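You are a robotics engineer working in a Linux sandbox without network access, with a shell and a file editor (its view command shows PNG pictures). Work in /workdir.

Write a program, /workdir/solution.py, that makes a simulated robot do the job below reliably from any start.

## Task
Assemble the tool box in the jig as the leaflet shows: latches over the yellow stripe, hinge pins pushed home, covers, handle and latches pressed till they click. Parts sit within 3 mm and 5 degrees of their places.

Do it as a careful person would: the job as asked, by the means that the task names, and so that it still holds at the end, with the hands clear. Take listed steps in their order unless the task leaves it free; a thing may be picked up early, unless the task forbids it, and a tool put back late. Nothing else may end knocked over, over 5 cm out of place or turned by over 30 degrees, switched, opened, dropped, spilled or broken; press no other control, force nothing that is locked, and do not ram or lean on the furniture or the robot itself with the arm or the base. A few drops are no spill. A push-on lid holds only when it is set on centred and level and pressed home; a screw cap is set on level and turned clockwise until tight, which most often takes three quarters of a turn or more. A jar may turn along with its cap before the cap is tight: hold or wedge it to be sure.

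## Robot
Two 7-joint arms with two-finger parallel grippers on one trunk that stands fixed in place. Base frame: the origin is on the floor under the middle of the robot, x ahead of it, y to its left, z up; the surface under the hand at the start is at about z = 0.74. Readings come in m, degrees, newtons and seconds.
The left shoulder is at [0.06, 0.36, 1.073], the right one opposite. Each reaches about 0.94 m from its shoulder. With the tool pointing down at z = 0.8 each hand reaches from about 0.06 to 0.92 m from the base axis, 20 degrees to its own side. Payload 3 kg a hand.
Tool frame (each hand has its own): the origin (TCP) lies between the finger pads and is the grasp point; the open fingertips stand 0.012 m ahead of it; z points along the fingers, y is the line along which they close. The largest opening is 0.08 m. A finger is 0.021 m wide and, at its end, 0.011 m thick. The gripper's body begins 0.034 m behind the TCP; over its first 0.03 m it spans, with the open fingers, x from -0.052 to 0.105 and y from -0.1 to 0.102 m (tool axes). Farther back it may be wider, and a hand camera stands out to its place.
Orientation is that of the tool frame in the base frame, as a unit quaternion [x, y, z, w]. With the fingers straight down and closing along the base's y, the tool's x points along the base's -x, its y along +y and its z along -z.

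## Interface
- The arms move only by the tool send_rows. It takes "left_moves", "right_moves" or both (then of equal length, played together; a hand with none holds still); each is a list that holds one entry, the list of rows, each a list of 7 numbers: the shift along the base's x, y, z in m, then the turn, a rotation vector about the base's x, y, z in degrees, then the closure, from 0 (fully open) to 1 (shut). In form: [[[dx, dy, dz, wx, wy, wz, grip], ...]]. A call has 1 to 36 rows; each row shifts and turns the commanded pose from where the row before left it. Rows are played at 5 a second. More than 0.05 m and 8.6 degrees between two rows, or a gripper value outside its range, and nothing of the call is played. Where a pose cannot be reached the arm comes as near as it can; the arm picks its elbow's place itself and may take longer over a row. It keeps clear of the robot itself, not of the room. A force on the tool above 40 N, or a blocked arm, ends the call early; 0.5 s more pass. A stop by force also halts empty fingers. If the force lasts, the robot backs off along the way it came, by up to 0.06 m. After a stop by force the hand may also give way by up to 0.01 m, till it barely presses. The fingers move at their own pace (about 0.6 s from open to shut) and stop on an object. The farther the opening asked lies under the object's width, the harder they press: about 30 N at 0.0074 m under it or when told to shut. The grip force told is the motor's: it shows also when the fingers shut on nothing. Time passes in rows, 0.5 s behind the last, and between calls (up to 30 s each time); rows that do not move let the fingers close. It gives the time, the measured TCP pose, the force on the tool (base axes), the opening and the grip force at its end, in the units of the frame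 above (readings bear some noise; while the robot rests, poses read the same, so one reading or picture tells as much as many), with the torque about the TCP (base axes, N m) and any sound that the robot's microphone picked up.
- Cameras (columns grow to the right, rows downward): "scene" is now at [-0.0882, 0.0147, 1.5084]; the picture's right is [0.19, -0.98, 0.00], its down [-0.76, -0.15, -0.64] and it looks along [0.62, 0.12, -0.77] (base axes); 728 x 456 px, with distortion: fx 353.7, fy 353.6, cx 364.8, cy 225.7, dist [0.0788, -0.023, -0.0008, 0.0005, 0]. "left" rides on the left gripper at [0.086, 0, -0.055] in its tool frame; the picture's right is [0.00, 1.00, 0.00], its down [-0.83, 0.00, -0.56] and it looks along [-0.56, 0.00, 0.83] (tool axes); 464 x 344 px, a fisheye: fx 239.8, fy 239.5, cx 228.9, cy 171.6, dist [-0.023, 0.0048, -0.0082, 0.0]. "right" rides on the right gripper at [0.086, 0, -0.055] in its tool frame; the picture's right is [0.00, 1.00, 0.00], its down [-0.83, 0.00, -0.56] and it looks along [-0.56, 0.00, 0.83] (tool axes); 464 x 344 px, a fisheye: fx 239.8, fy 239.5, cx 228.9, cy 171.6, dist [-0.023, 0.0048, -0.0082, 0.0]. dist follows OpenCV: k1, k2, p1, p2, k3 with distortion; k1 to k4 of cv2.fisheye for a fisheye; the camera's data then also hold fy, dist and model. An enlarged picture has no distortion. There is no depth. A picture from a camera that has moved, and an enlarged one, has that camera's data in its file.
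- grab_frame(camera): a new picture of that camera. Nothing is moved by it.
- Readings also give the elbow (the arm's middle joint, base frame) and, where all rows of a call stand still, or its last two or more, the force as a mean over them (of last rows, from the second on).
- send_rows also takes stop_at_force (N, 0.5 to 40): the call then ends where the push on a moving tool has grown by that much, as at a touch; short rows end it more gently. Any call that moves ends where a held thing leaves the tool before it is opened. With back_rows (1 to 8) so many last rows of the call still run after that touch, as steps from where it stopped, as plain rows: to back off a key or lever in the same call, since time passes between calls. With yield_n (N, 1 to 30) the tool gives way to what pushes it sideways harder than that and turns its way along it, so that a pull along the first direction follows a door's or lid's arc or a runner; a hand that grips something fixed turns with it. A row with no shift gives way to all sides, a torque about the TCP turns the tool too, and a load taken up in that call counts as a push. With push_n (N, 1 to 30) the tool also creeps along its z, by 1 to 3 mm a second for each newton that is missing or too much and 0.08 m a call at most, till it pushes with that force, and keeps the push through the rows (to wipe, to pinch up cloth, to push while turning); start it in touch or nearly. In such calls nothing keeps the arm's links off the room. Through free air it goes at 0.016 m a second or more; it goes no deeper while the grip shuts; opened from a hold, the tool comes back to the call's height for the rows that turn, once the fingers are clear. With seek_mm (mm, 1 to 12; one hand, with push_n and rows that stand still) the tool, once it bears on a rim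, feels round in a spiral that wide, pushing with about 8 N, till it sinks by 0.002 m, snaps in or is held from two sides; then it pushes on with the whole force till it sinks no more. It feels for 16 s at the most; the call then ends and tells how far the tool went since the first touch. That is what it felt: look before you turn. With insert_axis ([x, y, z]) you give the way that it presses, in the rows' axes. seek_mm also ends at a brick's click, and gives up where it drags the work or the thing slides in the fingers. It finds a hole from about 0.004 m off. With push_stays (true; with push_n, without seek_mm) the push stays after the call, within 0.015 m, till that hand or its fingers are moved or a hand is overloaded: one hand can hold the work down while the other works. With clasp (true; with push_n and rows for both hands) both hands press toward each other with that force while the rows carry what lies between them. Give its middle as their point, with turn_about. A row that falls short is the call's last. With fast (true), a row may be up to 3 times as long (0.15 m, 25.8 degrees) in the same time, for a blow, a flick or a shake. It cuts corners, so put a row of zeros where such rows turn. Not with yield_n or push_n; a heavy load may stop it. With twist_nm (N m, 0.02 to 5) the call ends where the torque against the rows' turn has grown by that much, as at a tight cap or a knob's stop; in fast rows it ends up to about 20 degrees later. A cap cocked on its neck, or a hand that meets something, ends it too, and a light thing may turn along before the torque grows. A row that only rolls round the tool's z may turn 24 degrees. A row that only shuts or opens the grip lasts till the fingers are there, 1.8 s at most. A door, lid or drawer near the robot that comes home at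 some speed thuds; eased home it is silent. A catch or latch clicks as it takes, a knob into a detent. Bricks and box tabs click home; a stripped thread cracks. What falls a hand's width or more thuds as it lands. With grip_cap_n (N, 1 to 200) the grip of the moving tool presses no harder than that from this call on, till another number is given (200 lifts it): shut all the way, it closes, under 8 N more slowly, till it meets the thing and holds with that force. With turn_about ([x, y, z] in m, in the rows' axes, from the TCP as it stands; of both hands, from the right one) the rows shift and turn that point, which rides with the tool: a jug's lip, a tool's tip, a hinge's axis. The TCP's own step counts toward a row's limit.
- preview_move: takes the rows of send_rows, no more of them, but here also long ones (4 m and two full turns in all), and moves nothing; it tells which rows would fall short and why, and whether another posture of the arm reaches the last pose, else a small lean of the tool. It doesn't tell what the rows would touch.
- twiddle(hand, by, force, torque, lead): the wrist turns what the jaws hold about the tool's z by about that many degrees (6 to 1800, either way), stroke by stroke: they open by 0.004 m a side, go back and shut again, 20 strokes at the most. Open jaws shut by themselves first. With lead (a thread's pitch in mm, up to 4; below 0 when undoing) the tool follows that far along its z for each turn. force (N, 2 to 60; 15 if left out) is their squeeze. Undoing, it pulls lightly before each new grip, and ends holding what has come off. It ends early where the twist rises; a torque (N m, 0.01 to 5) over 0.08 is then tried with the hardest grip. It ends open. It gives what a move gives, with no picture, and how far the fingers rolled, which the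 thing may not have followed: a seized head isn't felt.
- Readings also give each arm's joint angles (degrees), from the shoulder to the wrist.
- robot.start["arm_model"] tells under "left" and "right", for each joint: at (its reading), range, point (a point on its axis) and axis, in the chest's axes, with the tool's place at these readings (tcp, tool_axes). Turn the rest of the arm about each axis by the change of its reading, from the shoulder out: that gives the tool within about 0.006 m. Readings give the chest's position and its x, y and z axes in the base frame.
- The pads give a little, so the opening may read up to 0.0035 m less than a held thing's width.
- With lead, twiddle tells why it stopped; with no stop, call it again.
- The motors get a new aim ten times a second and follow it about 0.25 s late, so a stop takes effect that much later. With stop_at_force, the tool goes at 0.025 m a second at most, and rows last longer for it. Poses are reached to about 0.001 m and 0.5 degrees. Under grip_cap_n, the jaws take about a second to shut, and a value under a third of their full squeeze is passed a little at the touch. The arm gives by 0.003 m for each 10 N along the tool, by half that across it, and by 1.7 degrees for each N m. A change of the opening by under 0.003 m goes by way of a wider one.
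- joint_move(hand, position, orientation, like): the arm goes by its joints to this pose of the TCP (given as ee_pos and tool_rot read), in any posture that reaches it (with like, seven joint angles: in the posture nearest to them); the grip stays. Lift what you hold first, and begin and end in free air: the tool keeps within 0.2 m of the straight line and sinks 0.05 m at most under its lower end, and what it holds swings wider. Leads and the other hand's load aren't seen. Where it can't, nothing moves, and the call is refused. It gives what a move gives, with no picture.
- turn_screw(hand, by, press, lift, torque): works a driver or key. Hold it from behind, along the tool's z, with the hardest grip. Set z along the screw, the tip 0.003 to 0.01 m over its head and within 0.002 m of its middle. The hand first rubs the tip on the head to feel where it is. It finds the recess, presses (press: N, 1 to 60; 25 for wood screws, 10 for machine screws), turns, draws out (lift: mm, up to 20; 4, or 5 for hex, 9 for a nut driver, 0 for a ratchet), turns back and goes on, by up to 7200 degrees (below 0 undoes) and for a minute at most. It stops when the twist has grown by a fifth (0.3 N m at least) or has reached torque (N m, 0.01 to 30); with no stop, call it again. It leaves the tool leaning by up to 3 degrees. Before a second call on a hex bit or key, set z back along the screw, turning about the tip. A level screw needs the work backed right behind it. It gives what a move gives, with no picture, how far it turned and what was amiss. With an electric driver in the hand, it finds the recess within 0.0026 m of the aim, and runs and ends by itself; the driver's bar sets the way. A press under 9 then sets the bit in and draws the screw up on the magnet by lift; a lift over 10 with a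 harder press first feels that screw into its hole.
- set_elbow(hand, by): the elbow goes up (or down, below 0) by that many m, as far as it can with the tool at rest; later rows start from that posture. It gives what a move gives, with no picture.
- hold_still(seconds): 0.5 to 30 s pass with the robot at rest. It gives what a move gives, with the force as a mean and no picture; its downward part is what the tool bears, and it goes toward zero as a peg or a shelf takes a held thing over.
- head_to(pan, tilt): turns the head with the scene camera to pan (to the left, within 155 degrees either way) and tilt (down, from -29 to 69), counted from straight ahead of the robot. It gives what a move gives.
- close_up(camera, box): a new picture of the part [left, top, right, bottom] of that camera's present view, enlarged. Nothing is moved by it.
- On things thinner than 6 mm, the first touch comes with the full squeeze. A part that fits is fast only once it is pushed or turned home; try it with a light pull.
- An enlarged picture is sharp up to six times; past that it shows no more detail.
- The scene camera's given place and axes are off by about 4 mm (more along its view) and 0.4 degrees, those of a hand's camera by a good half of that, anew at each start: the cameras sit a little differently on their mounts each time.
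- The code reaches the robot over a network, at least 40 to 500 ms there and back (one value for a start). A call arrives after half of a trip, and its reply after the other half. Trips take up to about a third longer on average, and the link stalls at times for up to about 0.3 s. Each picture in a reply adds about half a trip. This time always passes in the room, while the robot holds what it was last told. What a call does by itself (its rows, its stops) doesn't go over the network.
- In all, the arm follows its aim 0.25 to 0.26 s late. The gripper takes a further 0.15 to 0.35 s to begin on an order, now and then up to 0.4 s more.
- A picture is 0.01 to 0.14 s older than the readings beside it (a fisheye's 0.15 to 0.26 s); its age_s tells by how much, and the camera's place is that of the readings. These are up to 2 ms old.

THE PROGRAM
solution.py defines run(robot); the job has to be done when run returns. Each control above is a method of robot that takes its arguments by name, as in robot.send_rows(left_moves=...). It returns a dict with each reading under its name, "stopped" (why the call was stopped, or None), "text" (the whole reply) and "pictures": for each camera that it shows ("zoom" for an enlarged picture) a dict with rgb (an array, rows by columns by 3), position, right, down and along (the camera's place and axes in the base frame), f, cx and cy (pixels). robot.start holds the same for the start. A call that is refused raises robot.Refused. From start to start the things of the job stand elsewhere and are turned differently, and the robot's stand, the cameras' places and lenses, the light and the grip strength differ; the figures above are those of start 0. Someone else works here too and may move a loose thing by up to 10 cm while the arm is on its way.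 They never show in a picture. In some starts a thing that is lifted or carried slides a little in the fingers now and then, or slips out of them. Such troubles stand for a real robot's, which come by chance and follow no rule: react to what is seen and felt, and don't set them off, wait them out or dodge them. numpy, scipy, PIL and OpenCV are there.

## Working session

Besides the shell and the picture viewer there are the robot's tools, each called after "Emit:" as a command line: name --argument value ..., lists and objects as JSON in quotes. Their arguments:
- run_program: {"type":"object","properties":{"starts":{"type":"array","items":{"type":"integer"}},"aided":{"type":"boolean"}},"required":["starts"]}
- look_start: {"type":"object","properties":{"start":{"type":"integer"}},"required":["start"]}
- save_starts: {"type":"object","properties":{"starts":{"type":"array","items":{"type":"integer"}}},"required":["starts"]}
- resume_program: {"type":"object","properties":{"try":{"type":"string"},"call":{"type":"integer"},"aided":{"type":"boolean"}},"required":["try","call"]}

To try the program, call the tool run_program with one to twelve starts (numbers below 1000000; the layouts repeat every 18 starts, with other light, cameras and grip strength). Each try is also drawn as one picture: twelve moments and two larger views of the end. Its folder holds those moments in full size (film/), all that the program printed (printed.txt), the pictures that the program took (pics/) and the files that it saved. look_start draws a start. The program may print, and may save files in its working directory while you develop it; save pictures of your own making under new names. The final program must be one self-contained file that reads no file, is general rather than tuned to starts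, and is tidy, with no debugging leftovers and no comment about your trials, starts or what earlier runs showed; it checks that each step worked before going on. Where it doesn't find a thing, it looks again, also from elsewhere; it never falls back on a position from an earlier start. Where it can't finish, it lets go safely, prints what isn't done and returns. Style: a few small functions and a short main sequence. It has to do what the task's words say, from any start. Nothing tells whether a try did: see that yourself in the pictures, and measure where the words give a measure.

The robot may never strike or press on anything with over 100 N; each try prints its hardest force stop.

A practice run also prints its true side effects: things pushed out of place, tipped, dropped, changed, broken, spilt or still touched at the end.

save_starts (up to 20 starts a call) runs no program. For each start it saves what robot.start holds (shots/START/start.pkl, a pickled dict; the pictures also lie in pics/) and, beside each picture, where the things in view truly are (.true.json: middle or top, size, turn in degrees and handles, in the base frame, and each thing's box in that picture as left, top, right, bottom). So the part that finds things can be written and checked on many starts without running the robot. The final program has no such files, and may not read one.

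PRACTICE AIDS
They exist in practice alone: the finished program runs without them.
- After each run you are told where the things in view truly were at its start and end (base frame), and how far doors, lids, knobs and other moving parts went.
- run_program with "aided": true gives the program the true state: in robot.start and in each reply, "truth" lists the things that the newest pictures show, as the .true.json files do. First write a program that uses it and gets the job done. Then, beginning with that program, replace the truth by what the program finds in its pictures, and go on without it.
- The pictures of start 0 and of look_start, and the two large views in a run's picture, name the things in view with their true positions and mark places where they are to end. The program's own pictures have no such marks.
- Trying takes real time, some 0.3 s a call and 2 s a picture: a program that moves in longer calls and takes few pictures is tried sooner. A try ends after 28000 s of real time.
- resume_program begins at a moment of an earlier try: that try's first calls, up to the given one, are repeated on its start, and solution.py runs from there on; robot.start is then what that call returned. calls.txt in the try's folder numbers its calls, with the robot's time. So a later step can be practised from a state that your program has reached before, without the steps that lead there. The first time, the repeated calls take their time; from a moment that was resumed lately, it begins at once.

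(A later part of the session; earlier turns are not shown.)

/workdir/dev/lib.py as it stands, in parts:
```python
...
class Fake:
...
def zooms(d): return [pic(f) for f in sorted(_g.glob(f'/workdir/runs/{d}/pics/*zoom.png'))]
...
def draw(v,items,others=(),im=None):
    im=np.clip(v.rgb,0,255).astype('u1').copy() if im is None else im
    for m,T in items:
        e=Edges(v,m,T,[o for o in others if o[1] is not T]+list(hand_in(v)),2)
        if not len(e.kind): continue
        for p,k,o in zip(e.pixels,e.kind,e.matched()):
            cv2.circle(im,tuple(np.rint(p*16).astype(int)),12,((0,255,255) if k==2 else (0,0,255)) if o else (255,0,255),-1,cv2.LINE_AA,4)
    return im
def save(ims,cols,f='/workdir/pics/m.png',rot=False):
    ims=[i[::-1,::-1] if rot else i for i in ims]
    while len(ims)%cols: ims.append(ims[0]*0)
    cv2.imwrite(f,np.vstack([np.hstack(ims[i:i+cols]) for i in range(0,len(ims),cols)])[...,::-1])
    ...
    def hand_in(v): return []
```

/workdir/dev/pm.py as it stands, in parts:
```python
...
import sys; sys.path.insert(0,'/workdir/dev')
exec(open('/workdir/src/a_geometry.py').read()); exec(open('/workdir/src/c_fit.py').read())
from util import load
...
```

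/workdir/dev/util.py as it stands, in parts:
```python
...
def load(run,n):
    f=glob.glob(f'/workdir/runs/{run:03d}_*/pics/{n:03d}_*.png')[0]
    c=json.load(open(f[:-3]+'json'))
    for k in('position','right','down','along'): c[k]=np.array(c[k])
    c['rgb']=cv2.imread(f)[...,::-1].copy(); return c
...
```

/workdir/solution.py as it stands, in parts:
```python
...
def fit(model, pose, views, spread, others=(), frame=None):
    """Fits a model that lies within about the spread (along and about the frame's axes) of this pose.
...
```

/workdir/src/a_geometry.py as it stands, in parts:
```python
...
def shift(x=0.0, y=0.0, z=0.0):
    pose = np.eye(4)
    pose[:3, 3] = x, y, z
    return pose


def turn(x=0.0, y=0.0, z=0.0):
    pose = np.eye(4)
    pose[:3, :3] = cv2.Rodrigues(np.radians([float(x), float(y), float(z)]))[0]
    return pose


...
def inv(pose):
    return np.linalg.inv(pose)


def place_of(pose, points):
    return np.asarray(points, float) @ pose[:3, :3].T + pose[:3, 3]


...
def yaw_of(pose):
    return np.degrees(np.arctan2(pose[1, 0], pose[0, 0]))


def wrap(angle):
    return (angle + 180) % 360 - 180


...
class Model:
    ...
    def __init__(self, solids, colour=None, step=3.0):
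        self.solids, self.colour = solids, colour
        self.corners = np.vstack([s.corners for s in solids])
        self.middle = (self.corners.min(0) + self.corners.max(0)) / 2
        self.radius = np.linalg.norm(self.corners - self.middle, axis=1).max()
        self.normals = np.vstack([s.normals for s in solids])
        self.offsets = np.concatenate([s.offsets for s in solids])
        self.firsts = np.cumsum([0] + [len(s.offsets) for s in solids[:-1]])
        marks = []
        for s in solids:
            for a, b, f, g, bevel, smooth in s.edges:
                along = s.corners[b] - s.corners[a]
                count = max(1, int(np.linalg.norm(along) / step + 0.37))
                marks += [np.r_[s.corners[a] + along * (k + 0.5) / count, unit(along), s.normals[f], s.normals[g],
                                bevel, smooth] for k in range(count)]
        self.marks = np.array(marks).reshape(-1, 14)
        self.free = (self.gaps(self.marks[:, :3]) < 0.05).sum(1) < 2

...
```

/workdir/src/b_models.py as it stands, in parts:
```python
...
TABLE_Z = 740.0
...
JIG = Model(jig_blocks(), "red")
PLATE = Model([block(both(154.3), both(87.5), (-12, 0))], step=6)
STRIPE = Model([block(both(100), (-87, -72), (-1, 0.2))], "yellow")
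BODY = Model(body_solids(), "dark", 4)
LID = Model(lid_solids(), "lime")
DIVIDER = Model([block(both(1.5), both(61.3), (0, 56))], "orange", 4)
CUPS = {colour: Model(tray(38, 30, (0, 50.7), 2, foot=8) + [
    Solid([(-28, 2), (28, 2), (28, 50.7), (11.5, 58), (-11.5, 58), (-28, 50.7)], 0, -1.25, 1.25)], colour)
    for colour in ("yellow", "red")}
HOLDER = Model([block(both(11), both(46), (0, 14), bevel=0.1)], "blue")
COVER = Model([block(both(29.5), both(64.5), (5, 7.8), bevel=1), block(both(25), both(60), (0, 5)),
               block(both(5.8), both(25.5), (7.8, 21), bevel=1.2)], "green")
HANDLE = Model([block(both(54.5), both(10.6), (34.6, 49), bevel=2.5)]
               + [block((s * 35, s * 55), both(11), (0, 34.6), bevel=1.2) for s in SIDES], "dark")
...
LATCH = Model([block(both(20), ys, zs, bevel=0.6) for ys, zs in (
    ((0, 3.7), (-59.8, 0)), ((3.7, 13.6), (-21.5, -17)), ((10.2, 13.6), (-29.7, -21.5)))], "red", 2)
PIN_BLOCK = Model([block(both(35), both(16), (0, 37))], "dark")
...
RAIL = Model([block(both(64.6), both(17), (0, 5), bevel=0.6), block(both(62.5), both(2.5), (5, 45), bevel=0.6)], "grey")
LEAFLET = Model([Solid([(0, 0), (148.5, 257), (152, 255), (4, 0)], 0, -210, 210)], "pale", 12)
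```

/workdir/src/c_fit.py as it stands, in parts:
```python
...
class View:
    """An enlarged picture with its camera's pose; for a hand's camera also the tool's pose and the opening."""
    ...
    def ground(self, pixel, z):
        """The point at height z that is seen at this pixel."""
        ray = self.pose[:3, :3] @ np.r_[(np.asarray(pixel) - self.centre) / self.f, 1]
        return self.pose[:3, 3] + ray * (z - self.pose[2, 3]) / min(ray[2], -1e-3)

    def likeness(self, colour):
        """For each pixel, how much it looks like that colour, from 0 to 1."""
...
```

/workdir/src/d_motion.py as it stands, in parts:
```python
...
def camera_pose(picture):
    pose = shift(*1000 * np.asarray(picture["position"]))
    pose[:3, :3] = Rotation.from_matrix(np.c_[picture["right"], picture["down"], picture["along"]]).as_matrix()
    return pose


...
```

View /workdir/pics/m.png

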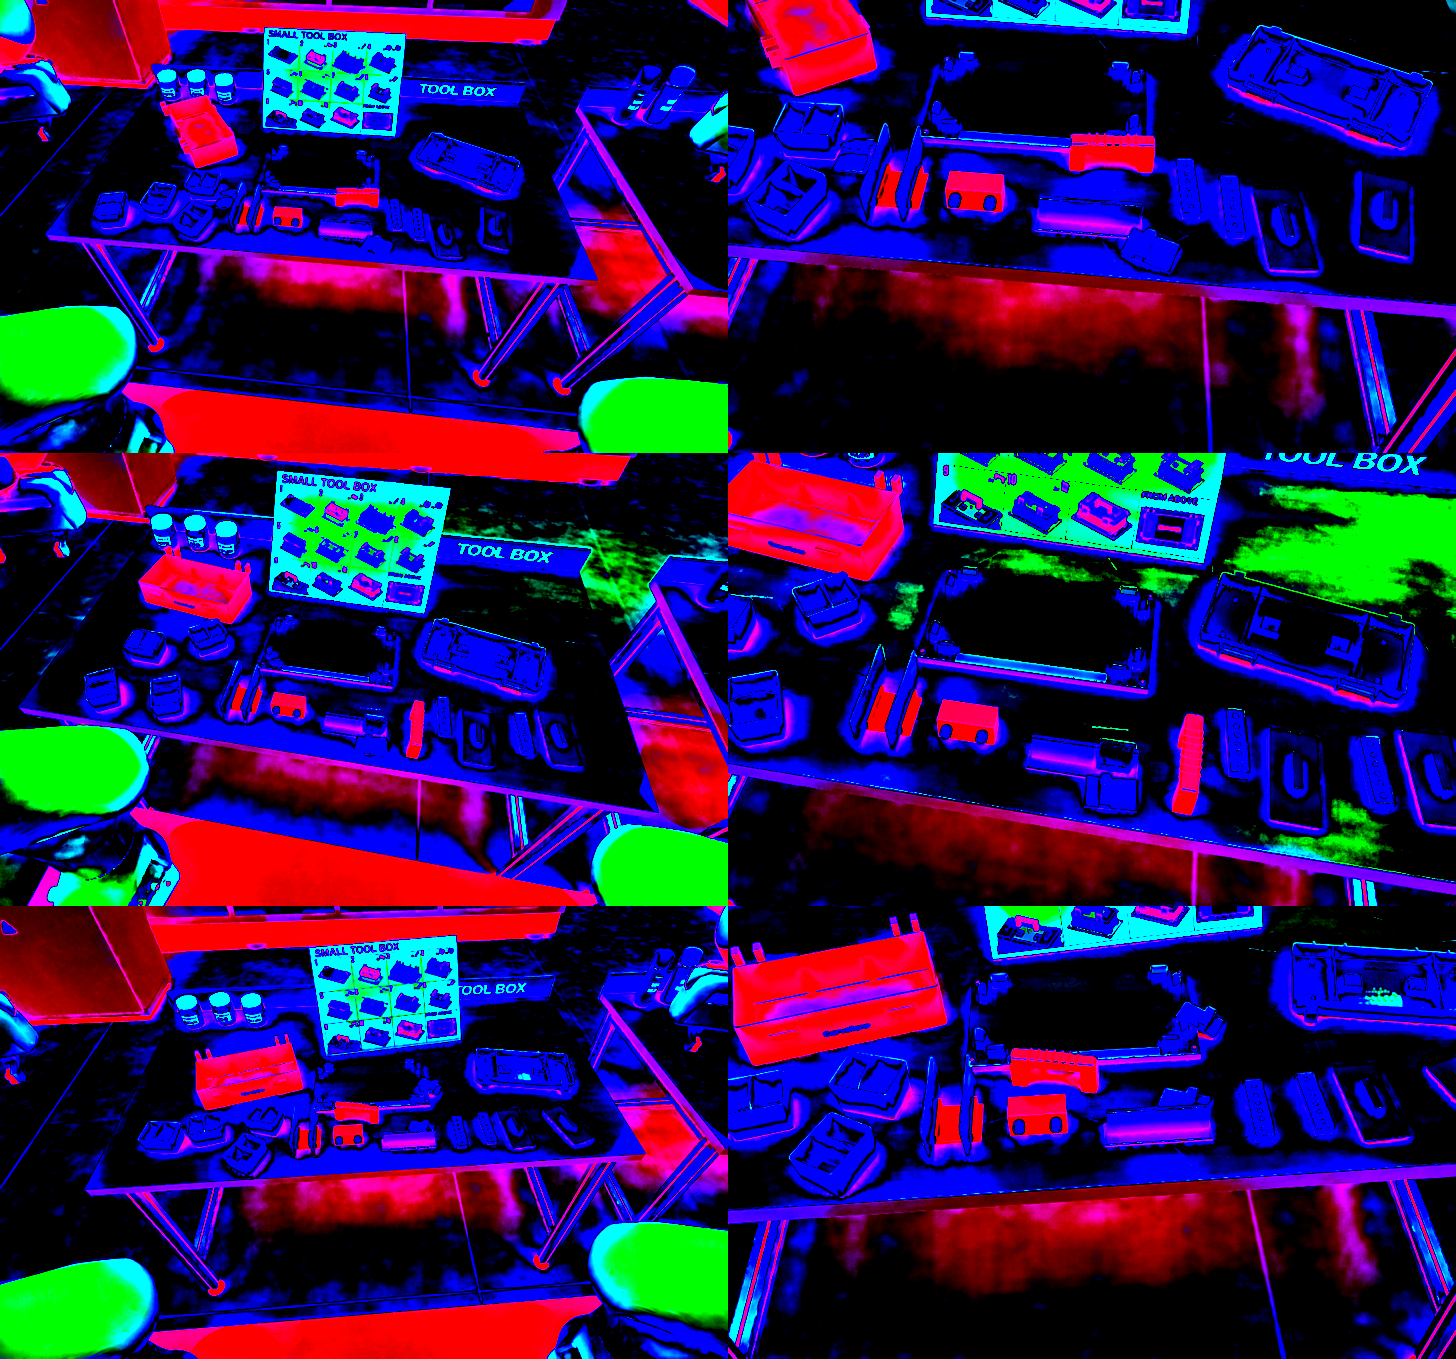

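```bash
cd /workdir; cat > src/e_find.py <<'EOF'


# ---------------------------------------------------------------- finding things

ON_TABLE = (3, 3, 0.3, 0.2, 0.2, 4)


def silhouette(view, placed, corner=(0, 0), size=None):
    """The pixels that these models, each at its pose, cover in a window of the view."""
    mask = np.zeros((view.size if size is None else size)[::-1], np.uint8)
    for model, pose in placed:
        for solid in model.solids:
            pixels = np.clip(view.pixels(place_of(pose, solid.corners)) - corner, -4000, 4000)
            cv2.fillConvexPoly(mask, cv2.convexHull(np.rint(4 * pixels).astype(np.int32)), 1, shift=2)
    return mask


def grown(mask, by):
    return cv2.dilate(mask, cv2.getStructuringElement(cv2.MORPH_ELLIPSE, (2 * by + 1, 2 * by + 1)))


def upright_frame(model, pose):
    """A frame along the base's axes in the middle of the model."""
    return shift(*place_of(pose, model.middle))


class Evidence:
    """Where a view shows a model's colour that no known thing explains."""

    def __init__(self, view, model, known):
        self.view, self.model = view, model
        like = view.likeness(model.colour)
        own = grown(silhouette(view, [(m, p) for m, p in known if model.colour in (m.colour, "grey")]), 2)
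        hidden = silhouette(view, [(m, p) for m, p in known + hand_in(view) if m not in (PLATE, STRIPE)])
        self.free = like * (1 - own)
        self.inside = np.where(hidden | own, self.free, 2 * like - 1)

    def spots(self, count, height, allowed):
        """Points at that height where most of the colour lies together."""
        distance = np.linalg.norm(self.view.ground(self.view.size / 2, height) - self.view.pose[:3, 3])
        radius = max(2, int(0.3 * self.model.radius * self.view.f / distance))
        dense = cv2.blur(cv2.blur(self.free, (radius + 1,) * 2), (radius + 1,) * 2)
        spots = []
        while len(spots) < count and dense.max() > 0.15:
            at = cv2.minMaxLoc(dense)[3]
            cv2.circle(dense, at, 2 * radius, 0, -1)
            spots += [spot for spot in [self.view.ground(at, height)] if allowed(spot)]
        return spots

    def slide(self, pose, reach):
        """Slides the silhouette over the picture by up to reach; gives the best score and the pose for it."""
        view = self.view
        pixels, middle = view.pixels(place_of(pose, self.model.corners)), place_of(pose, self.model.middle)
        reach = int(reach * view.f / np.linalg.norm(middle - view.pose[:3, 3]))
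        corner = np.floor(pixels.min(0)).astype(int) - 5
        size = np.minimum(np.ceil(pixels.max(0)).astype(int) + 6 - corner, view.size)
        mask = silhouette(view, [(self.model, pose)], corner, size)
        move = np.float32([[1, 0, reach - corner[0]], [0, 1, reach - corner[1]]])
        scores = sum(cv2.matchTemplate(cv2.warpAffine(image, move, size + 2 * reach), np.float32(shape), cv2.TM_CCORR)
                     for image, shape in ((self.inside, mask), (-self.free, grown(mask, 4) - grown(mask, 1))))
        _, best, _, at = cv2.minMaxLoc(scores)
        there = view.ground(view.pixels(middle) + at - reach, middle[2])
        return best / max(mask.sum(), 1), shift(*there - middle) @ pose

    def guesses(self, rests, count, allowed):
        """Scores and poses, the best first, for the model resting in one of these ways."""
        found = []
        for spot in self.spots(count, place_of(rests[0], self.model.middle)[2], allowed):
            for rest in rests:
                middle = place_of(rest, self.model.middle)
                there = self.view.ground(self.view.pixels(spot), middle[2])
                found.append(self.slide(shift(*there - middle) @ rest, 0.6 * self.model.radius))
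        return sorted(found, key=lambda guess: -guess[0])


def resting(model, rotations, span=360, height=TABLE_Z):
    """The model on the table in each of these ways, at every tenth degree of that span."""
    poses = [shift(z=height - place_of(rotation, model.corners)[:, 2].min()) @ rotation for rotation in rotations]
    return [turn(z=yaw) @ pose for pose in poses for yaw in range(0, span, 10)]
EOF
cat > /tmp/t.py <<'EOF'
exec(open('/workdir/dev/lib.py').read())
J={0:(615,100),1:(765,100),2:(615,0),3:(715,0),4:(615,-50),5:(665,0),6:(665,-50),7:(615,50),8:(765,0)}
I=[np.eye(4)]
ims=[]
for s in range(9):
    z=zooms(f'009_start{s}'); V=[View(p,camera_pose(p)) for p in z]; v=V[0]
    t=time.time()
    anywhere=lambda p: 300<p[0]<1100 and abs(p[1])<750
    g=Evidence(v,STRIPE,[]).guesses(resting(STRIPE,I,360,751),4,anywhere)
    red=Evidence(v,JIG,[])
    tries=[red.slide(p@shift(*STRIPE.middle)@turn(z=d)@shift(*-STRIPE.middle),60) for sc,p in g[:6] for d in(-4,0,4)]
    sc,jig=max(tries,key=lambda x:x[0])
    jig,sh=fit(JIG,jig,[V[2]],ON_TABLE,frame=upright_frame(JIG,jig))
    print(s,'stripe',[round(x[0],2) for x in g[:6]],'jig',round(sc,2),jig[:3,3]-np.r_[J[s],752],round(yaw_of(jig),1),round(sh,2),round(time.time()-t,1))
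    known=[(JIG,jig),(PLATE,jig),(STRIPE,jig)]
    def allowed(p):
        q=place_of(inv(jig),p); return abs(q[0])<680 and -320<q[1]<270
    t=time.time()
    g=Evidence(v,LEAFLET,known).guesses([shift(z=742)@turn(z=yaw_of(jig))],3,lambda p:0<place_of(inv(jig),p)[1]<500)
    p,sh=fit(LEAFLET,g[0][1],[v],(15,15,1,.3,.3,4),frame=upright_frame(LEAFLET,g[0][1])); known.append((LEAFLET,p))
    print('   leaflet',round(g[0][0],2),p[:2,3]-J[s],round(yaw_of(p)+90,1),round(sh,2),round(time.time()-t,1))
    for name,m,rests,n in (('body',BODY,resting(BODY,I),1),('lid',LID,resting(LID,I),1),('ycup',CUPS['yellow'],resting(CUPS['yellow'],I,180),2),('rcup',CUPS['red'],resting(CUPS['red'],I,180),2),
          ('cover',COVER,resting(COVER,I,180),2),('holder',HOLDER,resting(HOLDER,I,180),2),('div',DIVIDER,resting(DIVIDER,I,180,744),2),('pblock',PIN_BLOCK,[shift(z=740)@turn(z=yaw_of(jig))],1),
          ('handle',HANDLE,resting(HANDLE,I,180),1),('latch',LATCH,resting(LATCH,[turn(x=90)]),2),('rail',RAIL,[shift(z=740)@turn(z=yaw_of(jig))],1)):
        for k in range(n):
            t=time.time()
            g=Evidence(v,m,known).guesses(rests,n+4,allowed)
            if not g: print('  ',name,'none'); continue
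            known.append((m,g[0][1])); c=place_of(g[0][1],m.middle)
            far=[x[0] for x in g if np.linalg.norm(place_of(x[1],m.middle)-c)>30]
            if s in(1,8): print('  ',name,round(g[0][0],2),c,round(yaw_of(g[0][1])),np.round(far[:1],2),round(time.time()-t,1))
    ims.append(draw(v,known,known)[0:330])
save(ims,2)
EOF
python /tmp/t.py
```

```text
0 stripe [np.float64(-0.1), np.float64(-0.1), np.float64(-0.12), np.float64(-0.12), np.float64(-0.12), np.float64(-0.12)] jig -0.53 [-135.68  295.27   -0.02] -149.6 0.28 1.0
   leaflet 0.13 [228.8  143.53] -61.6 0.28 0.2
   cover none
   cover none
1 stripe [np.float64(0.07), np.float64(0.07), np.float64(0.02), np.float64(0.02), np.float64(-0.1), np.float64(-0.1)] jig -0.66 [-176.47  364.91    0.01] -114.6 0.31 0.9
   leaflet 0.18 [ 823.03 1542.42] -20.2 0.34 0.1
   body 0.49 [ 75.73 131.43 784.5 ] 90 [0.43] 2.4
   lid none
   ycup 0.43 [539.35 384.81 769.  ] 160 [0.37] 0.4
   ycup 0.4 [596.71 493.94 769.  ] 0 [-0.6] 0.5
   rcup 0.83 [659.44 394.57 769.  ] 100 [0.54] 0.7
   rcup 0.6 [550.56 598.01 769.  ] 20 [-0.01] 0.4
   cover 0.43 [ 571.6  -230.69  750.5 ] 90 [-0.25] 0.1
   cover none
   holder 0.73 [ 600.21 -168.37  747.  ] 90 [0.68] 0.3
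   holder 0.68 [ 628.09 -112.16  747.  ] 90 [-0.1] 0.1
   div 0.65 [588.48 242.97 772.  ] 90 [0.35] 0.4
   div 0.43 [587.39 286.23 772.  ] 90 [0.07] 0.3
   pblock 0.52 [840.02 394.63 758.5 ] -115 [0.5] 0.0
   handle 0.67 [657.69 -10.27 764.5 ] 100 [0.5] 0.3
   latch 0.94 [523.31 -64.43 746.8 ] 160 [0.47] 0.6
   latch 0.47 [648.02 318.81 746.8 ] 180 [-0.04] 0.5
   rail 0.44 [507.35 170.65 762.5 ] -115 [0.41] 0.1
2 stripe [np.float64(-0.09), np.float64(-0.09), np.float64(-0.17), np.float64(-0.17), np.float64(-0.18), np.float64(-0.18)] jig -0.7 [-74.88 453.04  -0.05] -126.3 0.27 0.8
   leaflet 0.14 [-640.15 -448.01] -34.9 0.17 0.2
   lid none
   cover none
   cover none
   holder none
   holder none
3 stripe [np.float64(-0.29), np.float64(-0.29), np.float64(-0.32), np.float64(-0.32), np.float64(-0.34), np.float64(-0.34)] jig -0.59 [-244.5   345.68    0.02] 17.0 0.15 0.8
   leaflet 0.13 [-633.38  363.03] 107.2 0.19 0.1
   cover none
   cover none
4 stripe [np.float64(-0.28), np.float64(-0.28), np.float64(-0.29), np.float64(-0.29), np.float64(-0.3), np.float64(-0.3)] jig -0.7 [-85.   526.97  -0.04] -108.9 0.26 0.9
   leaflet 0.08 [206.56  -6.39] -5.0 0.88 0.1
   lid none
   cover none
   cover none
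   holder none
5 stripe [np.float64(-0.27), np.float64(-0.27), np.float64(-0.28), np.float64(-0.28), np.float64(-0.31), np.float64(-0.31)] jig -0.7 [-119.46  534.04    0.01] -105.5 0.54 0.7
   leaflet 0.05 [184.21 -79.23] 2.8 0.58 0.1
   lid none
   cover none
   cover none
   holder none
   holder none
6 stripe [np.float64(-0.21), np.float64(-0.21), np.float64(-0.22), np.float64(-0.22), np.float64(-0.23), np.float64(-0.23)] jig -0.55 [-37.49 440.47  -0.01] -144.5 0.22 0.9
   leaflet 0.13 [-683.82 -367.07] -49.4 0.43 0.1
   cover none
   cover none
7 stripe [np.float64(-0.04), np.float64(-0.04), np.float64(-0.05), np.float64(-0.05), np.float64(-0.07), np.float64(-0.07)] jig -0.45 [-122.05  389.85   -0.01] -95.5 0.34 0.8
   leaflet 0.15 [207.94 -27.73] 3.8 0.72 0.1
   cover none
   cover none
8 stripe [np.float64(-0.25), np.float64(-0.25), np.float64(-0.25), np.float64(-0.25), np.float64(-0.28), np.float64(-0.28)] jig -0.55 [-40.62 438.66  -0.02] -127.0 0.19 1.0
   leaflet 0.06 [-724.35 -577.67] -35.4 0.31 0.2
   body 0.86 [801.42 330.36 784.5 ] 100 [0.39] 1.8
   lid 0.02 [836.15 343.54 756.  ] -80 [-0.25] 0.7
   ycup 0.56 [532.51 295.4  769.  ] 150 [0.4] 0.4
   ycup 0.46 [600.82 510.01 769.  ] 90 [] 0.4
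   rcup 0.65 [615.65 405.16 769.  ] 110 [0.65] 0.4
   rcup 0.65 [642.74 271.82 769.  ] 60 [-0.54] 0.4
   cover none
   cover none
   holder 0.68 [ 579.36 -211.47  747.  ] 90 [-0.18] 0.1
   holder -0.18 [1263.63  676.87  747.  ] 110 [-0.86] 0.1
   div 0.62 [590.38 146.73 772.  ] 90 [0.42] 0.4
   div 0.42 [590.54 192.32 772.  ] 90 [-0.02] 0.3
   pblock 0.54 [421.93 -53.42 758.5 ] -127 [0.53] 0.1
   handle 0.71 [135.01 162.39 764.5 ] 90 [0.71] 0.4
   latch 0.08 [ 606.54 -121.86  746.8 ] 180 [-0.15] 0.6
   latch -0.13 [848.99 131.79 746.8 ] -90 [-0.15] 0.6
   rail 0.45 [512.15  -6.98 762.5 ] -127 [0.35] 0.1
```

View /workdir/pics/m.png

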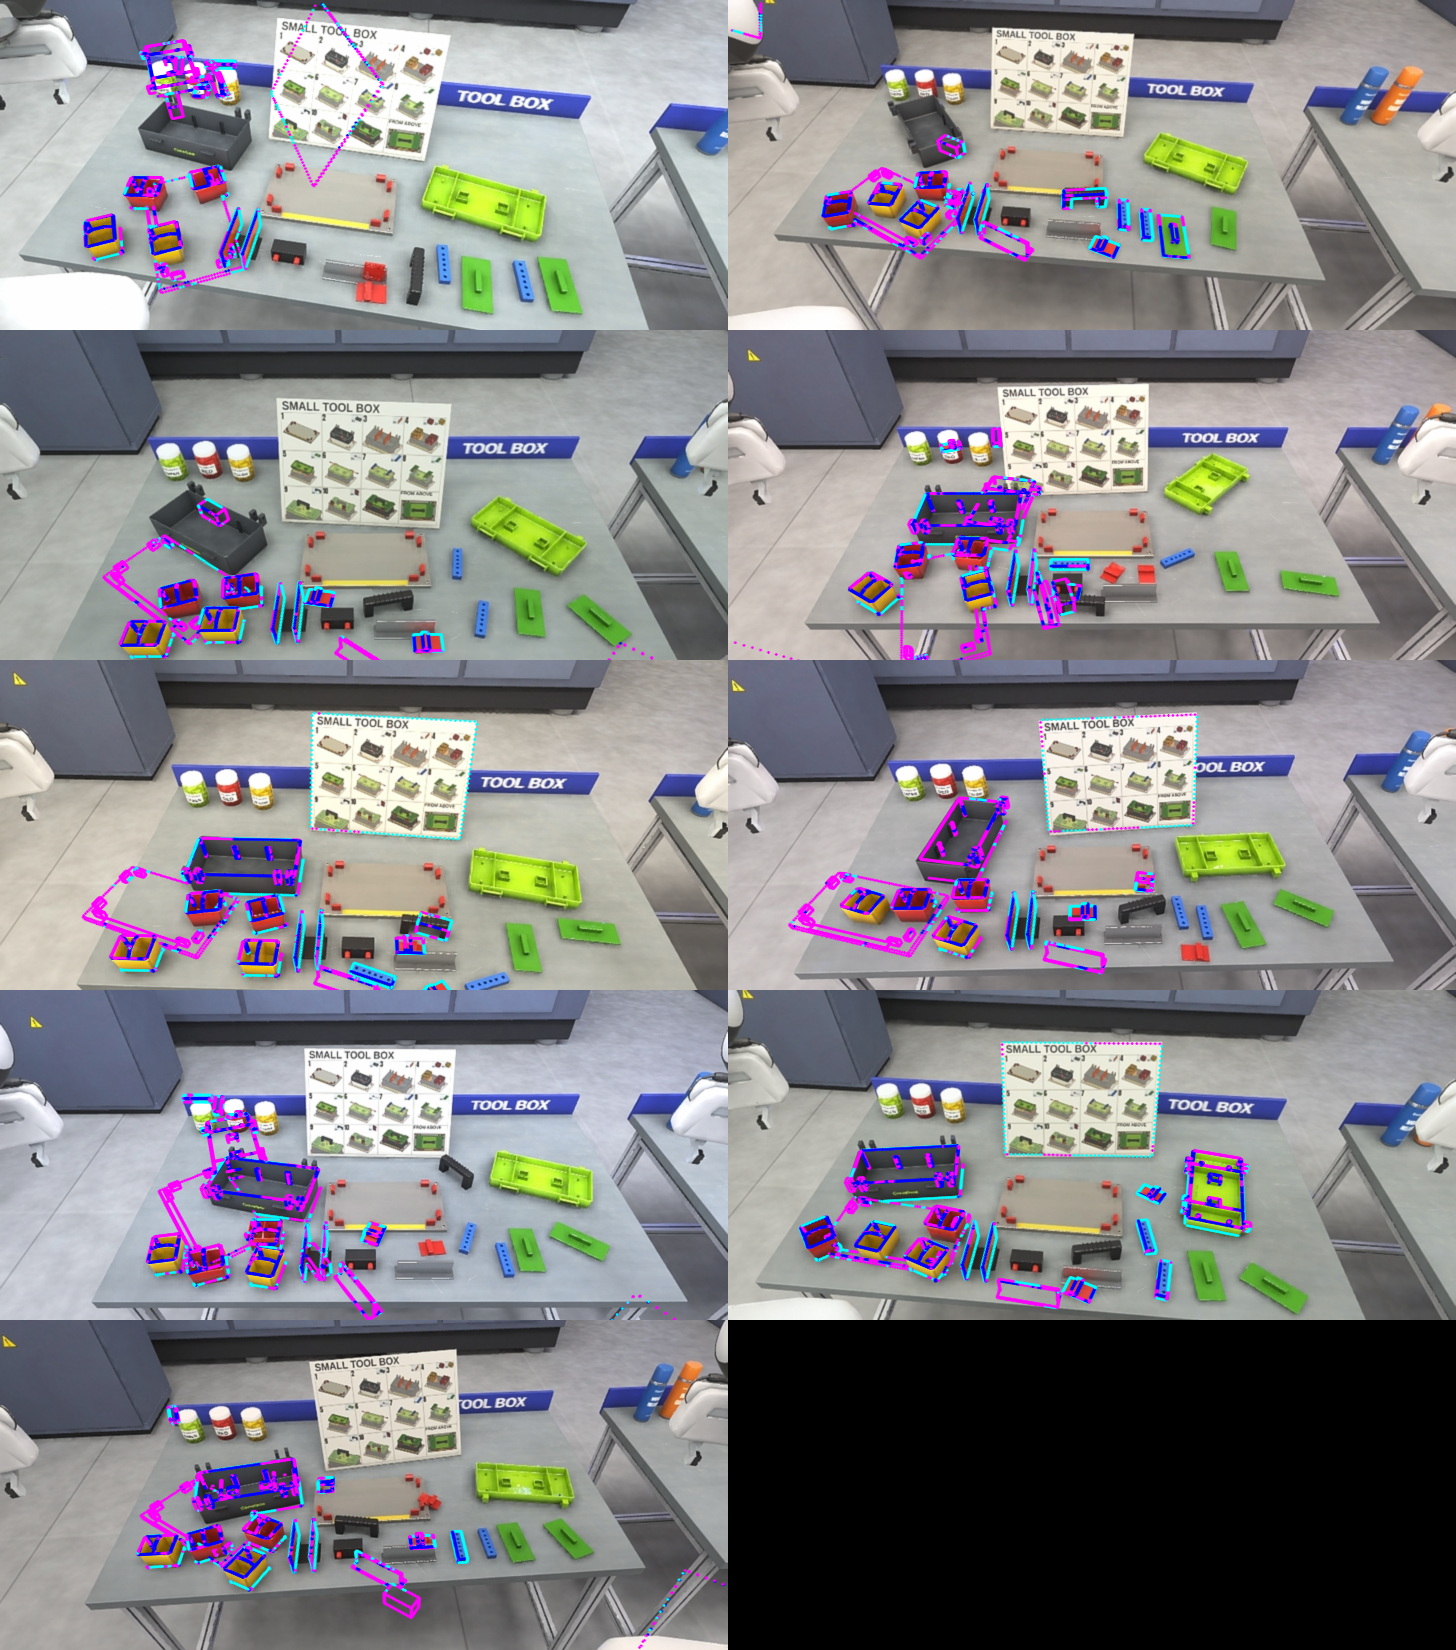

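```bash
cd /workdir; cat > /tmp/h.py <<'EOF'
exec(open('/workdir/dev/lib.py').read())
from collections import defaultdict
H=defaultdict(list)
for s in range(18):
  for cam in('scene','left','right'):
    im=cv2.imread(f'shots/{s}/pics/000_{cam}.png')[...,::-1].astype('f4')/255; hsv=cv2.cvtColor(im,cv2.COLOR_RGB2HSV)
    for t in json.load(open(f'shots/{s}/pics/000_{cam}.true.json'))['things']:
        l,tp,r,b=t['box']; p=hsv[max(tp,0):b,max(l,0):r].reshape(-1,3); p=p[(p[:,1]>0.4)&(p[:,2]>0.15)]
        if len(p)<40: continue
        h=wrap(p[:,0]); n=t['name']
        if 'cup' in n: n+=' y' if np.median(h)>25 else ' r'
        H[n,cam=='scene'].append(np.r_[np.percentile(h,[15,50,85]),np.median(p[:,1])])
for k in sorted(H):
    a=np.array(H[k]); print(k,len(a),'p15',np.percentile(a[:,0],[10,50]),'med',np.percentile(a[:,1],[3,50,97]),'p85',np.percentile(a[:,2],[50,90]),'sat',np.percentile(a[:,3],[5,50]))
EOF
python /tmp/h.py
```

```text
Traceback (most recent call last):
  File "/tmp/h.py", line 8, in <module>
    l,tp,r,b=t['box']; p=hsv[max(tp,0):b,max(l,0):r].reshape(-1,3); p=p[(p[:,1]>0.4)&(p[:,2]>0.15)]
             ~^^^^^^^
KeyError: 'box'
```

```bash
cd /workdir; sed -i "s/^        l,tp,r,b=t/        if 'box' not in t: continue\n        l,tp,r,b=t/" /tmp/h.py; python /tmp/h.py
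```

```text
('bit holder', False) 65 p15 [-143.01 -140.77] med [-143.37 -139.7    80.82] p85 [-137.76   41.05] sat [0.49 0.62]
('bit holder', True) 36 p15 [-140.9 -139.5] med [-140.67 -138.88 -137.15] p85 [-138.   -136.64] sat [0.61 0.64]
('clip latch', False) 68 p15 [0.   2.77] med [ 0.91  3.37 77.33] p85 [ 4.32 53.97] sat [0.51 0.67]
('clip latch', True) 36 p15 [0.29 2.91] med [1.48 3.25 4.63] p85 [3.98 5.98] sat [0.65 0.72]
('compartment cover', False) 63 p15 [-0.58 96.79] med [-139.57   97.32  105.91] p85 [ 98.04 103.95] sat [0.54 0.65]
('compartment cover', True) 36 p15 [96.43 98.63] med [ 93.65  99.25 102.84] p85 [100.27 103.84] sat [0.66 0.69]
('divider', False) 70 p15 [ 7.56 17.28] med [18.06 20.16 23.77] p85 [22.88 25.83] sat [0.62 0.74]
('divider', True) 36 p15 [14.32 16.55] med [16.95 19.11 21.15] p85 [20.98 22.92] sat [0.55 0.59]
('hinge pin', False) 39 p15 [0.   2.52] med [-0.36  3.36  5.19] p85 [4.02 6.5 ] sat [0.52 0.58]
('parts cup r', False) 63 p15 [0.16 1.94] med [ 1.25  2.82 23.17] p85 [ 4.16 23.38] sat [0.67 0.76]
('parts cup r', True) 36 p15 [0.   2.27] med [0.98 2.86 3.7 ] p85 [4.05 7.54] sat [0.71 0.75]
('parts cup y', False) 48 p15 [27.56 38.92] med [34.85 41.6  43.95] p85 [44.59 46.45] sat [0.64 0.82]
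('parts cup y', True) 36 p15 [38.23 40.47] med [38.37 42.   44.7 ] p85 [44.03 45.71] sat [0.8  0.84]
('small box lid', False) 36 p15 [69.35 75.36] med [76.08 78.92 82.84] p85 [81.74 84.77] sat [0.64 0.78]
('small box lid', True) 18 p15 [75.98 78.8 ] med [76.45 80.48 82.77] p85 [81.93 84.38] sat [0.75 0.8 ]
('tool box body', False) 18 p15 [0.   2.85] med [ 1.27 43.66 79.81] p85 [70.64 80.54] sat [0.43 0.59]
('tool box body', True) 10 p15 [-0.26  2.43] med [ 0.38  3.14 45.45] p85 [27.4  74.18] sat [0.57 0.64]
```

```bash
cd /workdir; python - <<'EOF'
s=open('src/c_fit.py').read()
i=s.index('HUES ='); j=s.index('\n',i)
s=s[:i]+'HUES = {"red": (2, 10), "orange": (20, 9), "yellow": (44, 14), "lime": (79, 11), "green": (100, 11), "blue": (221, 20)}'+s[j:]
open('src/c_fit.py','w').write(s)
s=open('src/e_find.py').read()
s=s.replace("radius = max(2, int(0.3 * self.model.radius * self.view.f / distance))","radius = max(2, int(0.3 * self.model.breadth * self.view.f / distance))")
s=s.replace("dense.max() > 0.15","dense.max() > 0.1")
s=s.replace("cv2.circle(dense, at, 2 * radius, 0, -1)","cv2.circle(dense, at, 3 * radius, 0, -1)")
open('src/e_find.py','w').write(s)
s=open('src/a_geometry.py').read()
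s=s.replace("        self.normals = np.vstack([s.normals for s in solids])","        self.breadth = np.median(np.ptp(self.corners, axis=0))\n        self.normals = np.vstack([s.normals for s in solids])")
open('src/a_geometry.py','w').write(s)
s=open('/tmp/t.py').read()
s=s.replace("751),4,anywhere)","751),12,anywhere)").replace("'stripe',[round(x[0],2) for x in g[:6]]","'stripe',np.array([x[0] for x in g[:6]])")
s=s.replace("if s in(1,8): print('  ',name,round(g[0][0],2),c,round(yaw_of(g[0][1])),np.round(far[:1],2),round(time.time()-t,1))","line+=' %s %.2f/%.2f'%(name,g[0][0],(far+[0])[0])")
s=s.replace("    for name,m,rests,n in","    line=''\n    for name,m,rests,n in").replace("    ims.append(","    print('  ',line)\n    ims.append(")
open('/tmp/t.py','w').write(s)
EOF
python /tmp/t.py
```

```text
0 stripe [-0.04 -0.04 -0.04 -0.04 -0.05 -0.05] jig -0.73 [-128.67  349.92   -0.  ] -150.0 0.09 1.8
   leaflet 0.13 [226.69 143.16] -59.9 0.25 0.2
   cover none
   cover none
    body 0.81/0.69 lid -0.33/-0.33 ycup 0.80/0.77 ycup 0.77/-0.15 rcup 0.71/0.53 rcup 0.53/0.26 holder 0.44/0.32 holder 0.32/0.21 div 0.71/0.71 div 0.68/0.30 pblock 0.09/-0.13 handle 0.73/0.70 latch 0.62/0.11 latch 0.27/0.09 rail 0.39/0.37
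1 stripe [0.04 0.04 0.04 0.04 0.03 0.03] jig -0.41 [-160.88  358.49    0.02] -105.4 0.42 1.7
   leaflet -0.35 [ 310.81 1144.76] -16.2 0.13 0.1
   lid none
   cover none
    body -0.02/-0.07 ycup 0.86/0.83 ycup 0.83/-0.60 rcup 0.82/0.51 rcup 0.51/0.31 cover 0.89/-0.12 holder 0.80/0.76 holder 0.76/-0.10 div 0.82/0.81 div 0.81/0.23 pblock 0.59/0.53 handle 0.72/0.59 latch 0.94/0.04 latch 0.12/0.04 rail 0.57/0.42
2 stripe [-0.15 -0.15 -0.17 -0.17 -0.17 -0.17] jig -0.67 [-171.43  329.81   -0.01] -89.4 0.33 2.0
   leaflet 0.11 [132.32  15.66] -3.3 0.63 0.1
   lid none
    body 0.90/0.21 ycup 0.88/0.81 ycup 0.81/-0.70 rcup 0.72/0.59 rcup 0.59/-0.11 cover 0.60/-0.15 cover -0.90/-0.94 holder 0.89/-0.39 holder 0.80/-0.40 div 0.71/0.64 div 0.64/0.06 pblock 0.57/0.54 handle 0.71/0.69 latch 0.90/0.90 latch 0.90/-0.18 rail 0.61/0.55
3 stripe [-0.05 -0.05 -0.06 -0.06 -0.07 -0.07] jig -0.59 [-247.83  343.62   -0.  ] 16.3 0.17 1.8
   leaflet 0.13 [-634.47  365.61] 106.5 0.19 0.1
   cover none
   cover none
    body 0.80/0.31 lid -0.75/-0.82 ycup 0.82/0.44 ycup 0.45/-0.08 rcup 0.62/0.50 rcup 0.50/0.40 holder 0.73/0.22 holder 0.22/-0.04 div 0.70/0.69 div 0.69/0.23 pblock 0.48/0.00 handle 0.74/0.69 latch 0.58/0.16 latch 0.44/0.16 rail 0.25/0.24
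4 stripe [-0.09 -0.09 -0.12 -0.12 -0.12 -0.12] jig -0.7 [-75.56 525.09   0.02] -117.5 0.2 2.3
   leaflet 0.19 [-626.88 -436.04] -15.0 0.44 0.2
   lid none
   cover none
   cover none
   holder none
    body 0.89/0.36 ycup 0.87/0.83 ycup 0.83/-0.64 rcup 0.83/0.63 rcup 0.63/-0.25 holder 0.81/-0.36 div 0.61/0.45 div 0.45/-0.19 pblock 0.54/0.35 handle 0.71/0.64 latch 0.93/0.06 latch 0.06/-0.29 rail 0.57/0.46
5 stripe [-0.07 -0.07 -0.08 -0.08 -0.09 -0.09] jig -0.51 [ -5.48 453.27  -0.01] -143.0 0.21 1.7
   leaflet 0.15 [-669.64 -418.08] -51.7 0.43 0.2
   cover none
   cover none
    body 0.91/0.39 lid -0.52/0.00 ycup 0.84/0.82 ycup 0.82/0.04 rcup 0.66/0.58 rcup 0.58/0.33 holder 0.28/0.04 holder 0.08/-0.04 div 0.77/0.70 div 0.70/-0.04 pblock 0.55/0.31 handle 0.72/0.70 latch 0.60/0.59 latch 0.59/-0.17 rail 0.43/0.38
6 stripe [-0.11 -0.11 -0.13 -0.13 -0.14 -0.14] jig -0.54 [-44.05 452.68   0.02] -133.5 0.2 1.6
   leaflet 0.15 [-688.88 -365.82] -46.3 0.42 0.1
   cover none
   cover none
    body 0.75/0.28 lid -0.70/-0.80 ycup 0.81/0.73 ycup 0.73/-0.84 rcup 0.55/0.54 rcup 0.54/-0.31 holder 0.17/0.10 holder -0.06/-0.10 div 0.37/0.26 div 0.26/0.05 pblock 0.39/0.29 handle 0.73/0.69 latch 0.81/-0.36 latch 0.21/-0.09 rail 0.49/0.35
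7 stripe [-0.04 -0.04 -0.05 -0.05 -0.06 -0.06] jig -0.5 [-141.53  382.81   -0.02] 74.8 0.31 1.6
   leaflet 0.37 [-303.81  501.45] 173.4 0.18 0.2
   cover none
    body 0.87/0.57 lid 0.59/0.04 ycup 0.89/0.88 ycup 0.88/-0.62 rcup 0.61/0.57 rcup 0.57/0.11 cover 0.89/-0.12 holder 0.82/-0.09 holder 0.82/0.02 div 0.88/0.79 div 0.79/0.02 pblock 0.47/0.47 handle 0.70/0.70 latch 0.84/-0.21 latch 0.17/-0.21 rail 0.66/0.58
8 stripe [-0.1  -0.1  -0.1  -0.1  -0.11 -0.11] jig -0.55 [-37.44 432.12  -0.02] -135.9 0.23 2.0
   leaflet 0.04 [-752.73 -395.84] -44.4 0.38 0.2
   cover none
   cover none
    body 0.86/0.39 lid 0.01/-0.25 ycup 0.90/0.83 ycup 0.83/-0.72 rcup 0.57/0.57 rcup 0.57/-0.72 holder 0.34/0.03 holder 0.06/-0.07 div 0.72/0.65 div 0.65/-0.08 pblock 0.48/0.29 handle 0.71/0.71 latch 0.39/-0.17 latch -0.07/-0.17 rail 0.29/0.29
```

View /workdir/pics/m.png

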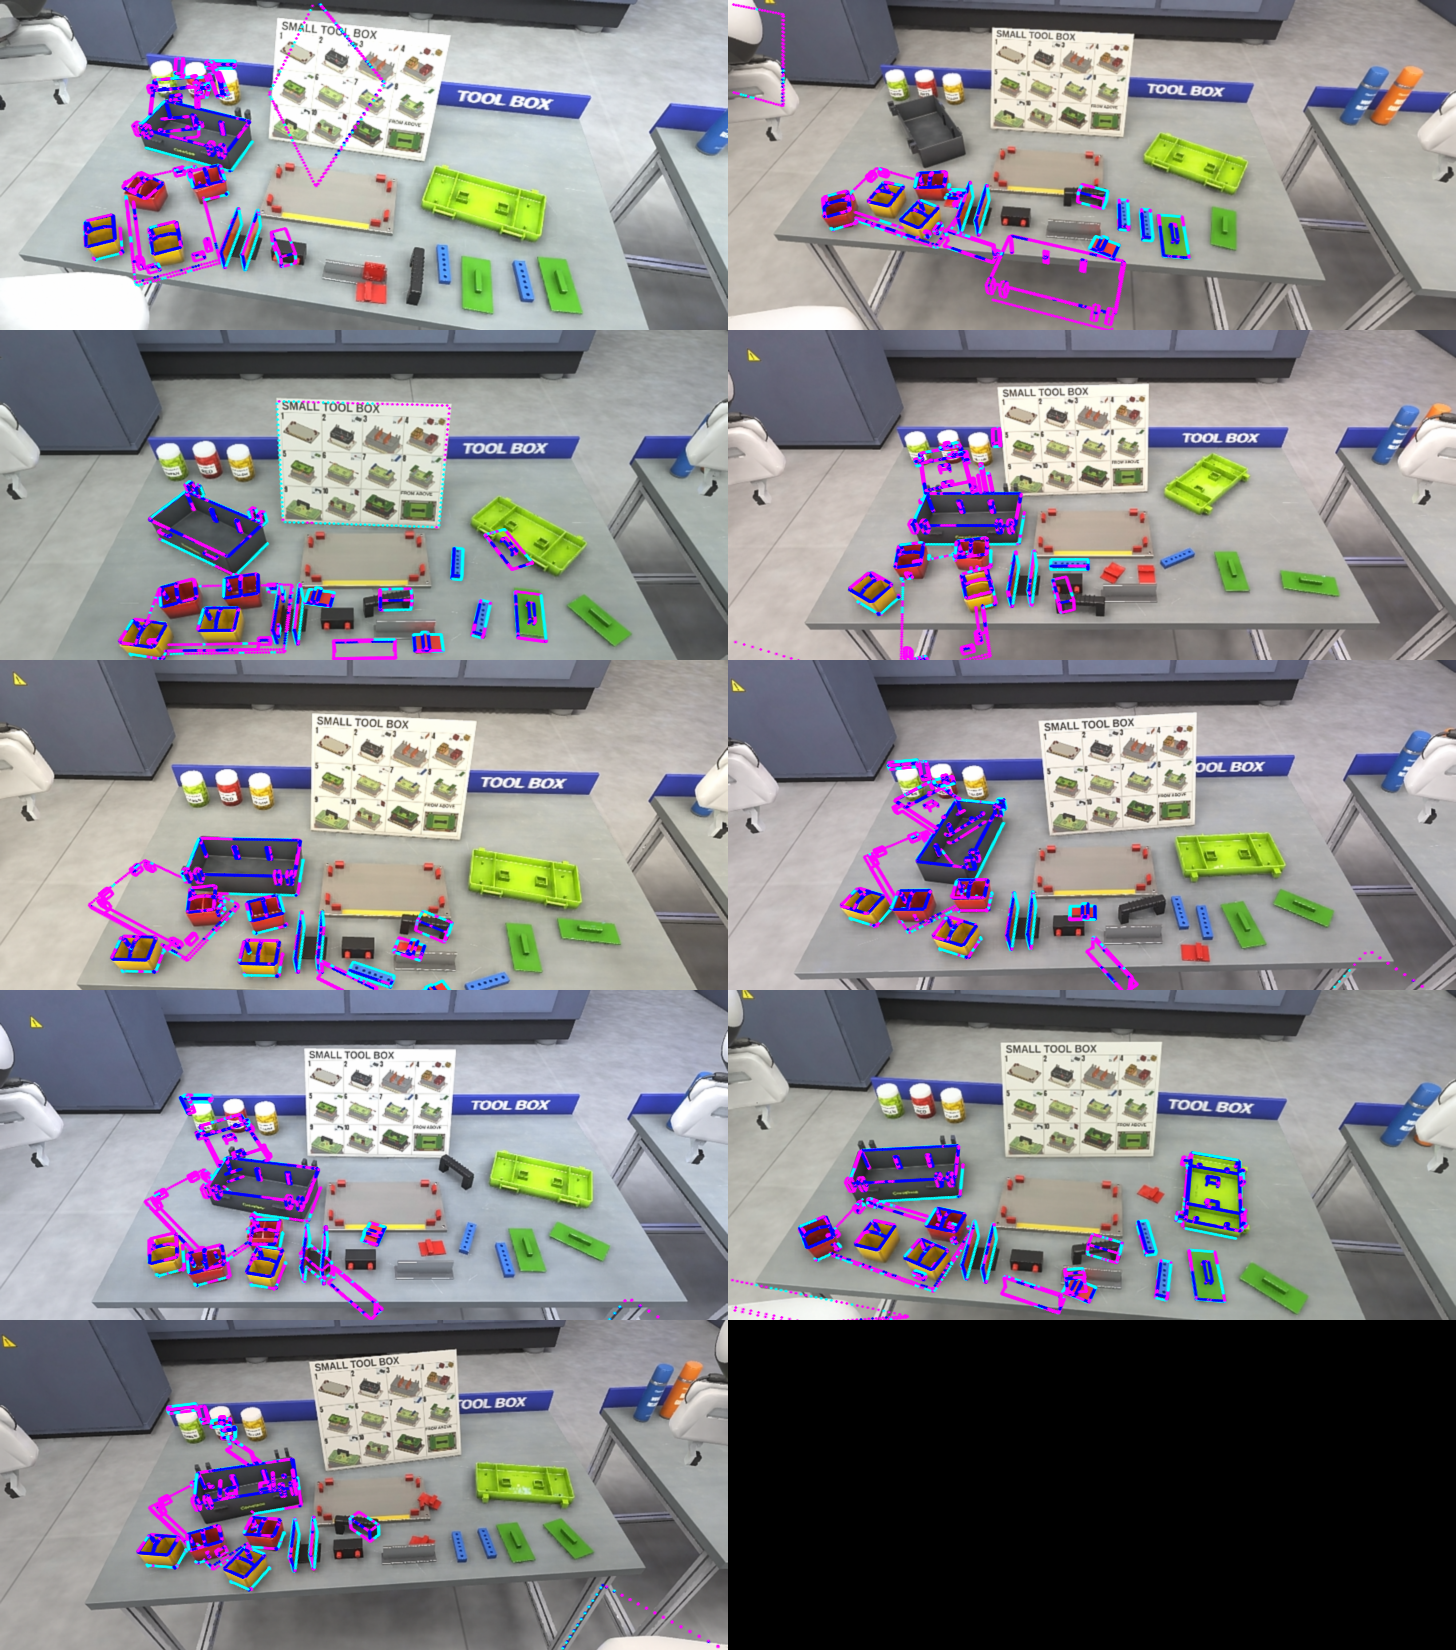

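```bash
cd /workdir; cat >> src/e_find.py <<'EOF'


def find_jig(view):
    """The jig's rough pose: a long, narrow yellow patch with the red blocks beside it."""
    blocks, found = Evidence(view, JIG, []), [(0.0, None)]
    for contour in cv2.findContours(np.uint8(view.likeness("yellow") > 0.4), cv2.RETR_LIST, cv2.CHAIN_APPROX_NONE)[0]:
        points = np.float32([view.ground(pixel, TABLE_Z + 12)[:2] for pixel in contour[:, 0]])
        middle, (length, width), angle = cv2.minAreaRect(points)
        if 50 < max(length, width) < 230 and min(length, width) < 30:
            for yaw, off in product((0, 180), (-4, 0, 4)):
                pose = shift(*middle, TABLE_Z + 12) @ turn(z=angle + 90 * (width > length) + yaw + off)
                found.append(blocks.slide(pose @ shift(y=-STRIPE.middle[1]), 80))
    return max(found, key=lambda guess: guess[0])[1]
EOF
python - <<'EOF'
s=open('/tmp/t.py').read()
i=s.index("    anywhere="); j=s.index("    jig,sh=fit")
s=s[:i]+"    jig=find_jig(v)\n"+s[j:]
s=s.replace("'stripe',np.array([x[0] for x in g[:6]]),'jig',round(sc,2),","'jig',")
s=s.replace("save(ims,2)","save([i[:,40:690] for i in ims],3)")
open('/tmp/t.py','w').write(s)
EOF
python /tmp/t.py
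```

```text
Traceback (most recent call last):
  File "/tmp/t.py", line 9, in <module>
    jig,sh=fit(JIG,jig,[V[2]],ON_TABLE,frame=upright_frame(JIG,jig))
                                             ~~~~~~~~~~~~~^^^^^^^^^
  File "/workdir/src/e_find.py", line 24, in upright_frame
    return shift(*place_of(pose, model.middle))
                  ~~~~~~~~^^^^^^^^^^^^^^^^^^^^
  File "/workdir/src/a_geometry.py", line 41, in place_of
    return np.asarray(points, float) @ pose[:3, :3].T + pose[:3, 3]
                                       ~~~~^^^^^^^^
TypeError: 'NoneType' object is not subscriptable
```

```bash
cd /workdir; python - <<'EOF'
exec(open('/workdir/dev/lib.py').read())
J={0:(615,100),1:(765,100),2:(615,0),3:(715,0),4:(615,-50),5:(665,0),6:(665,-50),7:(615,50),8:(765,0)}
for s in (0,1,6):
    p=zooms(f'009_start{s}')[0]; v=View(p,camera_pose(p))
    jig=shift(*J[s],752)@turn(z=-90)
    hsv=cv2.cvtColor(v.rgb/255,cv2.COLOR_RGB2HSV)
    u,w=np.rint(v.pixels(place_of(jig,(-30,-80,0)))).astype(int); print(hsv[w-3:w+4,u].T)
    b=Evidence(v,JIG,[]); sc,p=b.slide(jig,80); print(sc,p[:3,3])
EOF
```

```text
[[ 59.87  59.88  59.83  59.19  57.35  63.78 106.9 ]
 [  0.61   0.56   0.4    0.23   0.16   0.07   0.03]
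 [  1.     0.99   0.99   0.87   0.48   0.43   0.5 ]]
0.5240421092564491 [625.6   96.88 752.  ]
[[47.77 50.13 51.54 51.8  51.01 47.37 42.01]
 [ 0.42  0.52  0.58  0.54  0.41  0.34  0.24]
 [ 0.81  0.96  0.99  0.98  0.9   0.61  0.42]]
0.37342523068797834 [769.51  97.65 752.  ]
[[2.08 2.3  2.17 2.2  2.03 1.99 2.07]
 [0.42 0.63 0.71 0.73 0.73 0.73 0.73]
 [0.81 0.87 0.95 0.99 1.   1.   1.  ]]
0.4490109811244172 [657.72 -49.79 752.  ]
```

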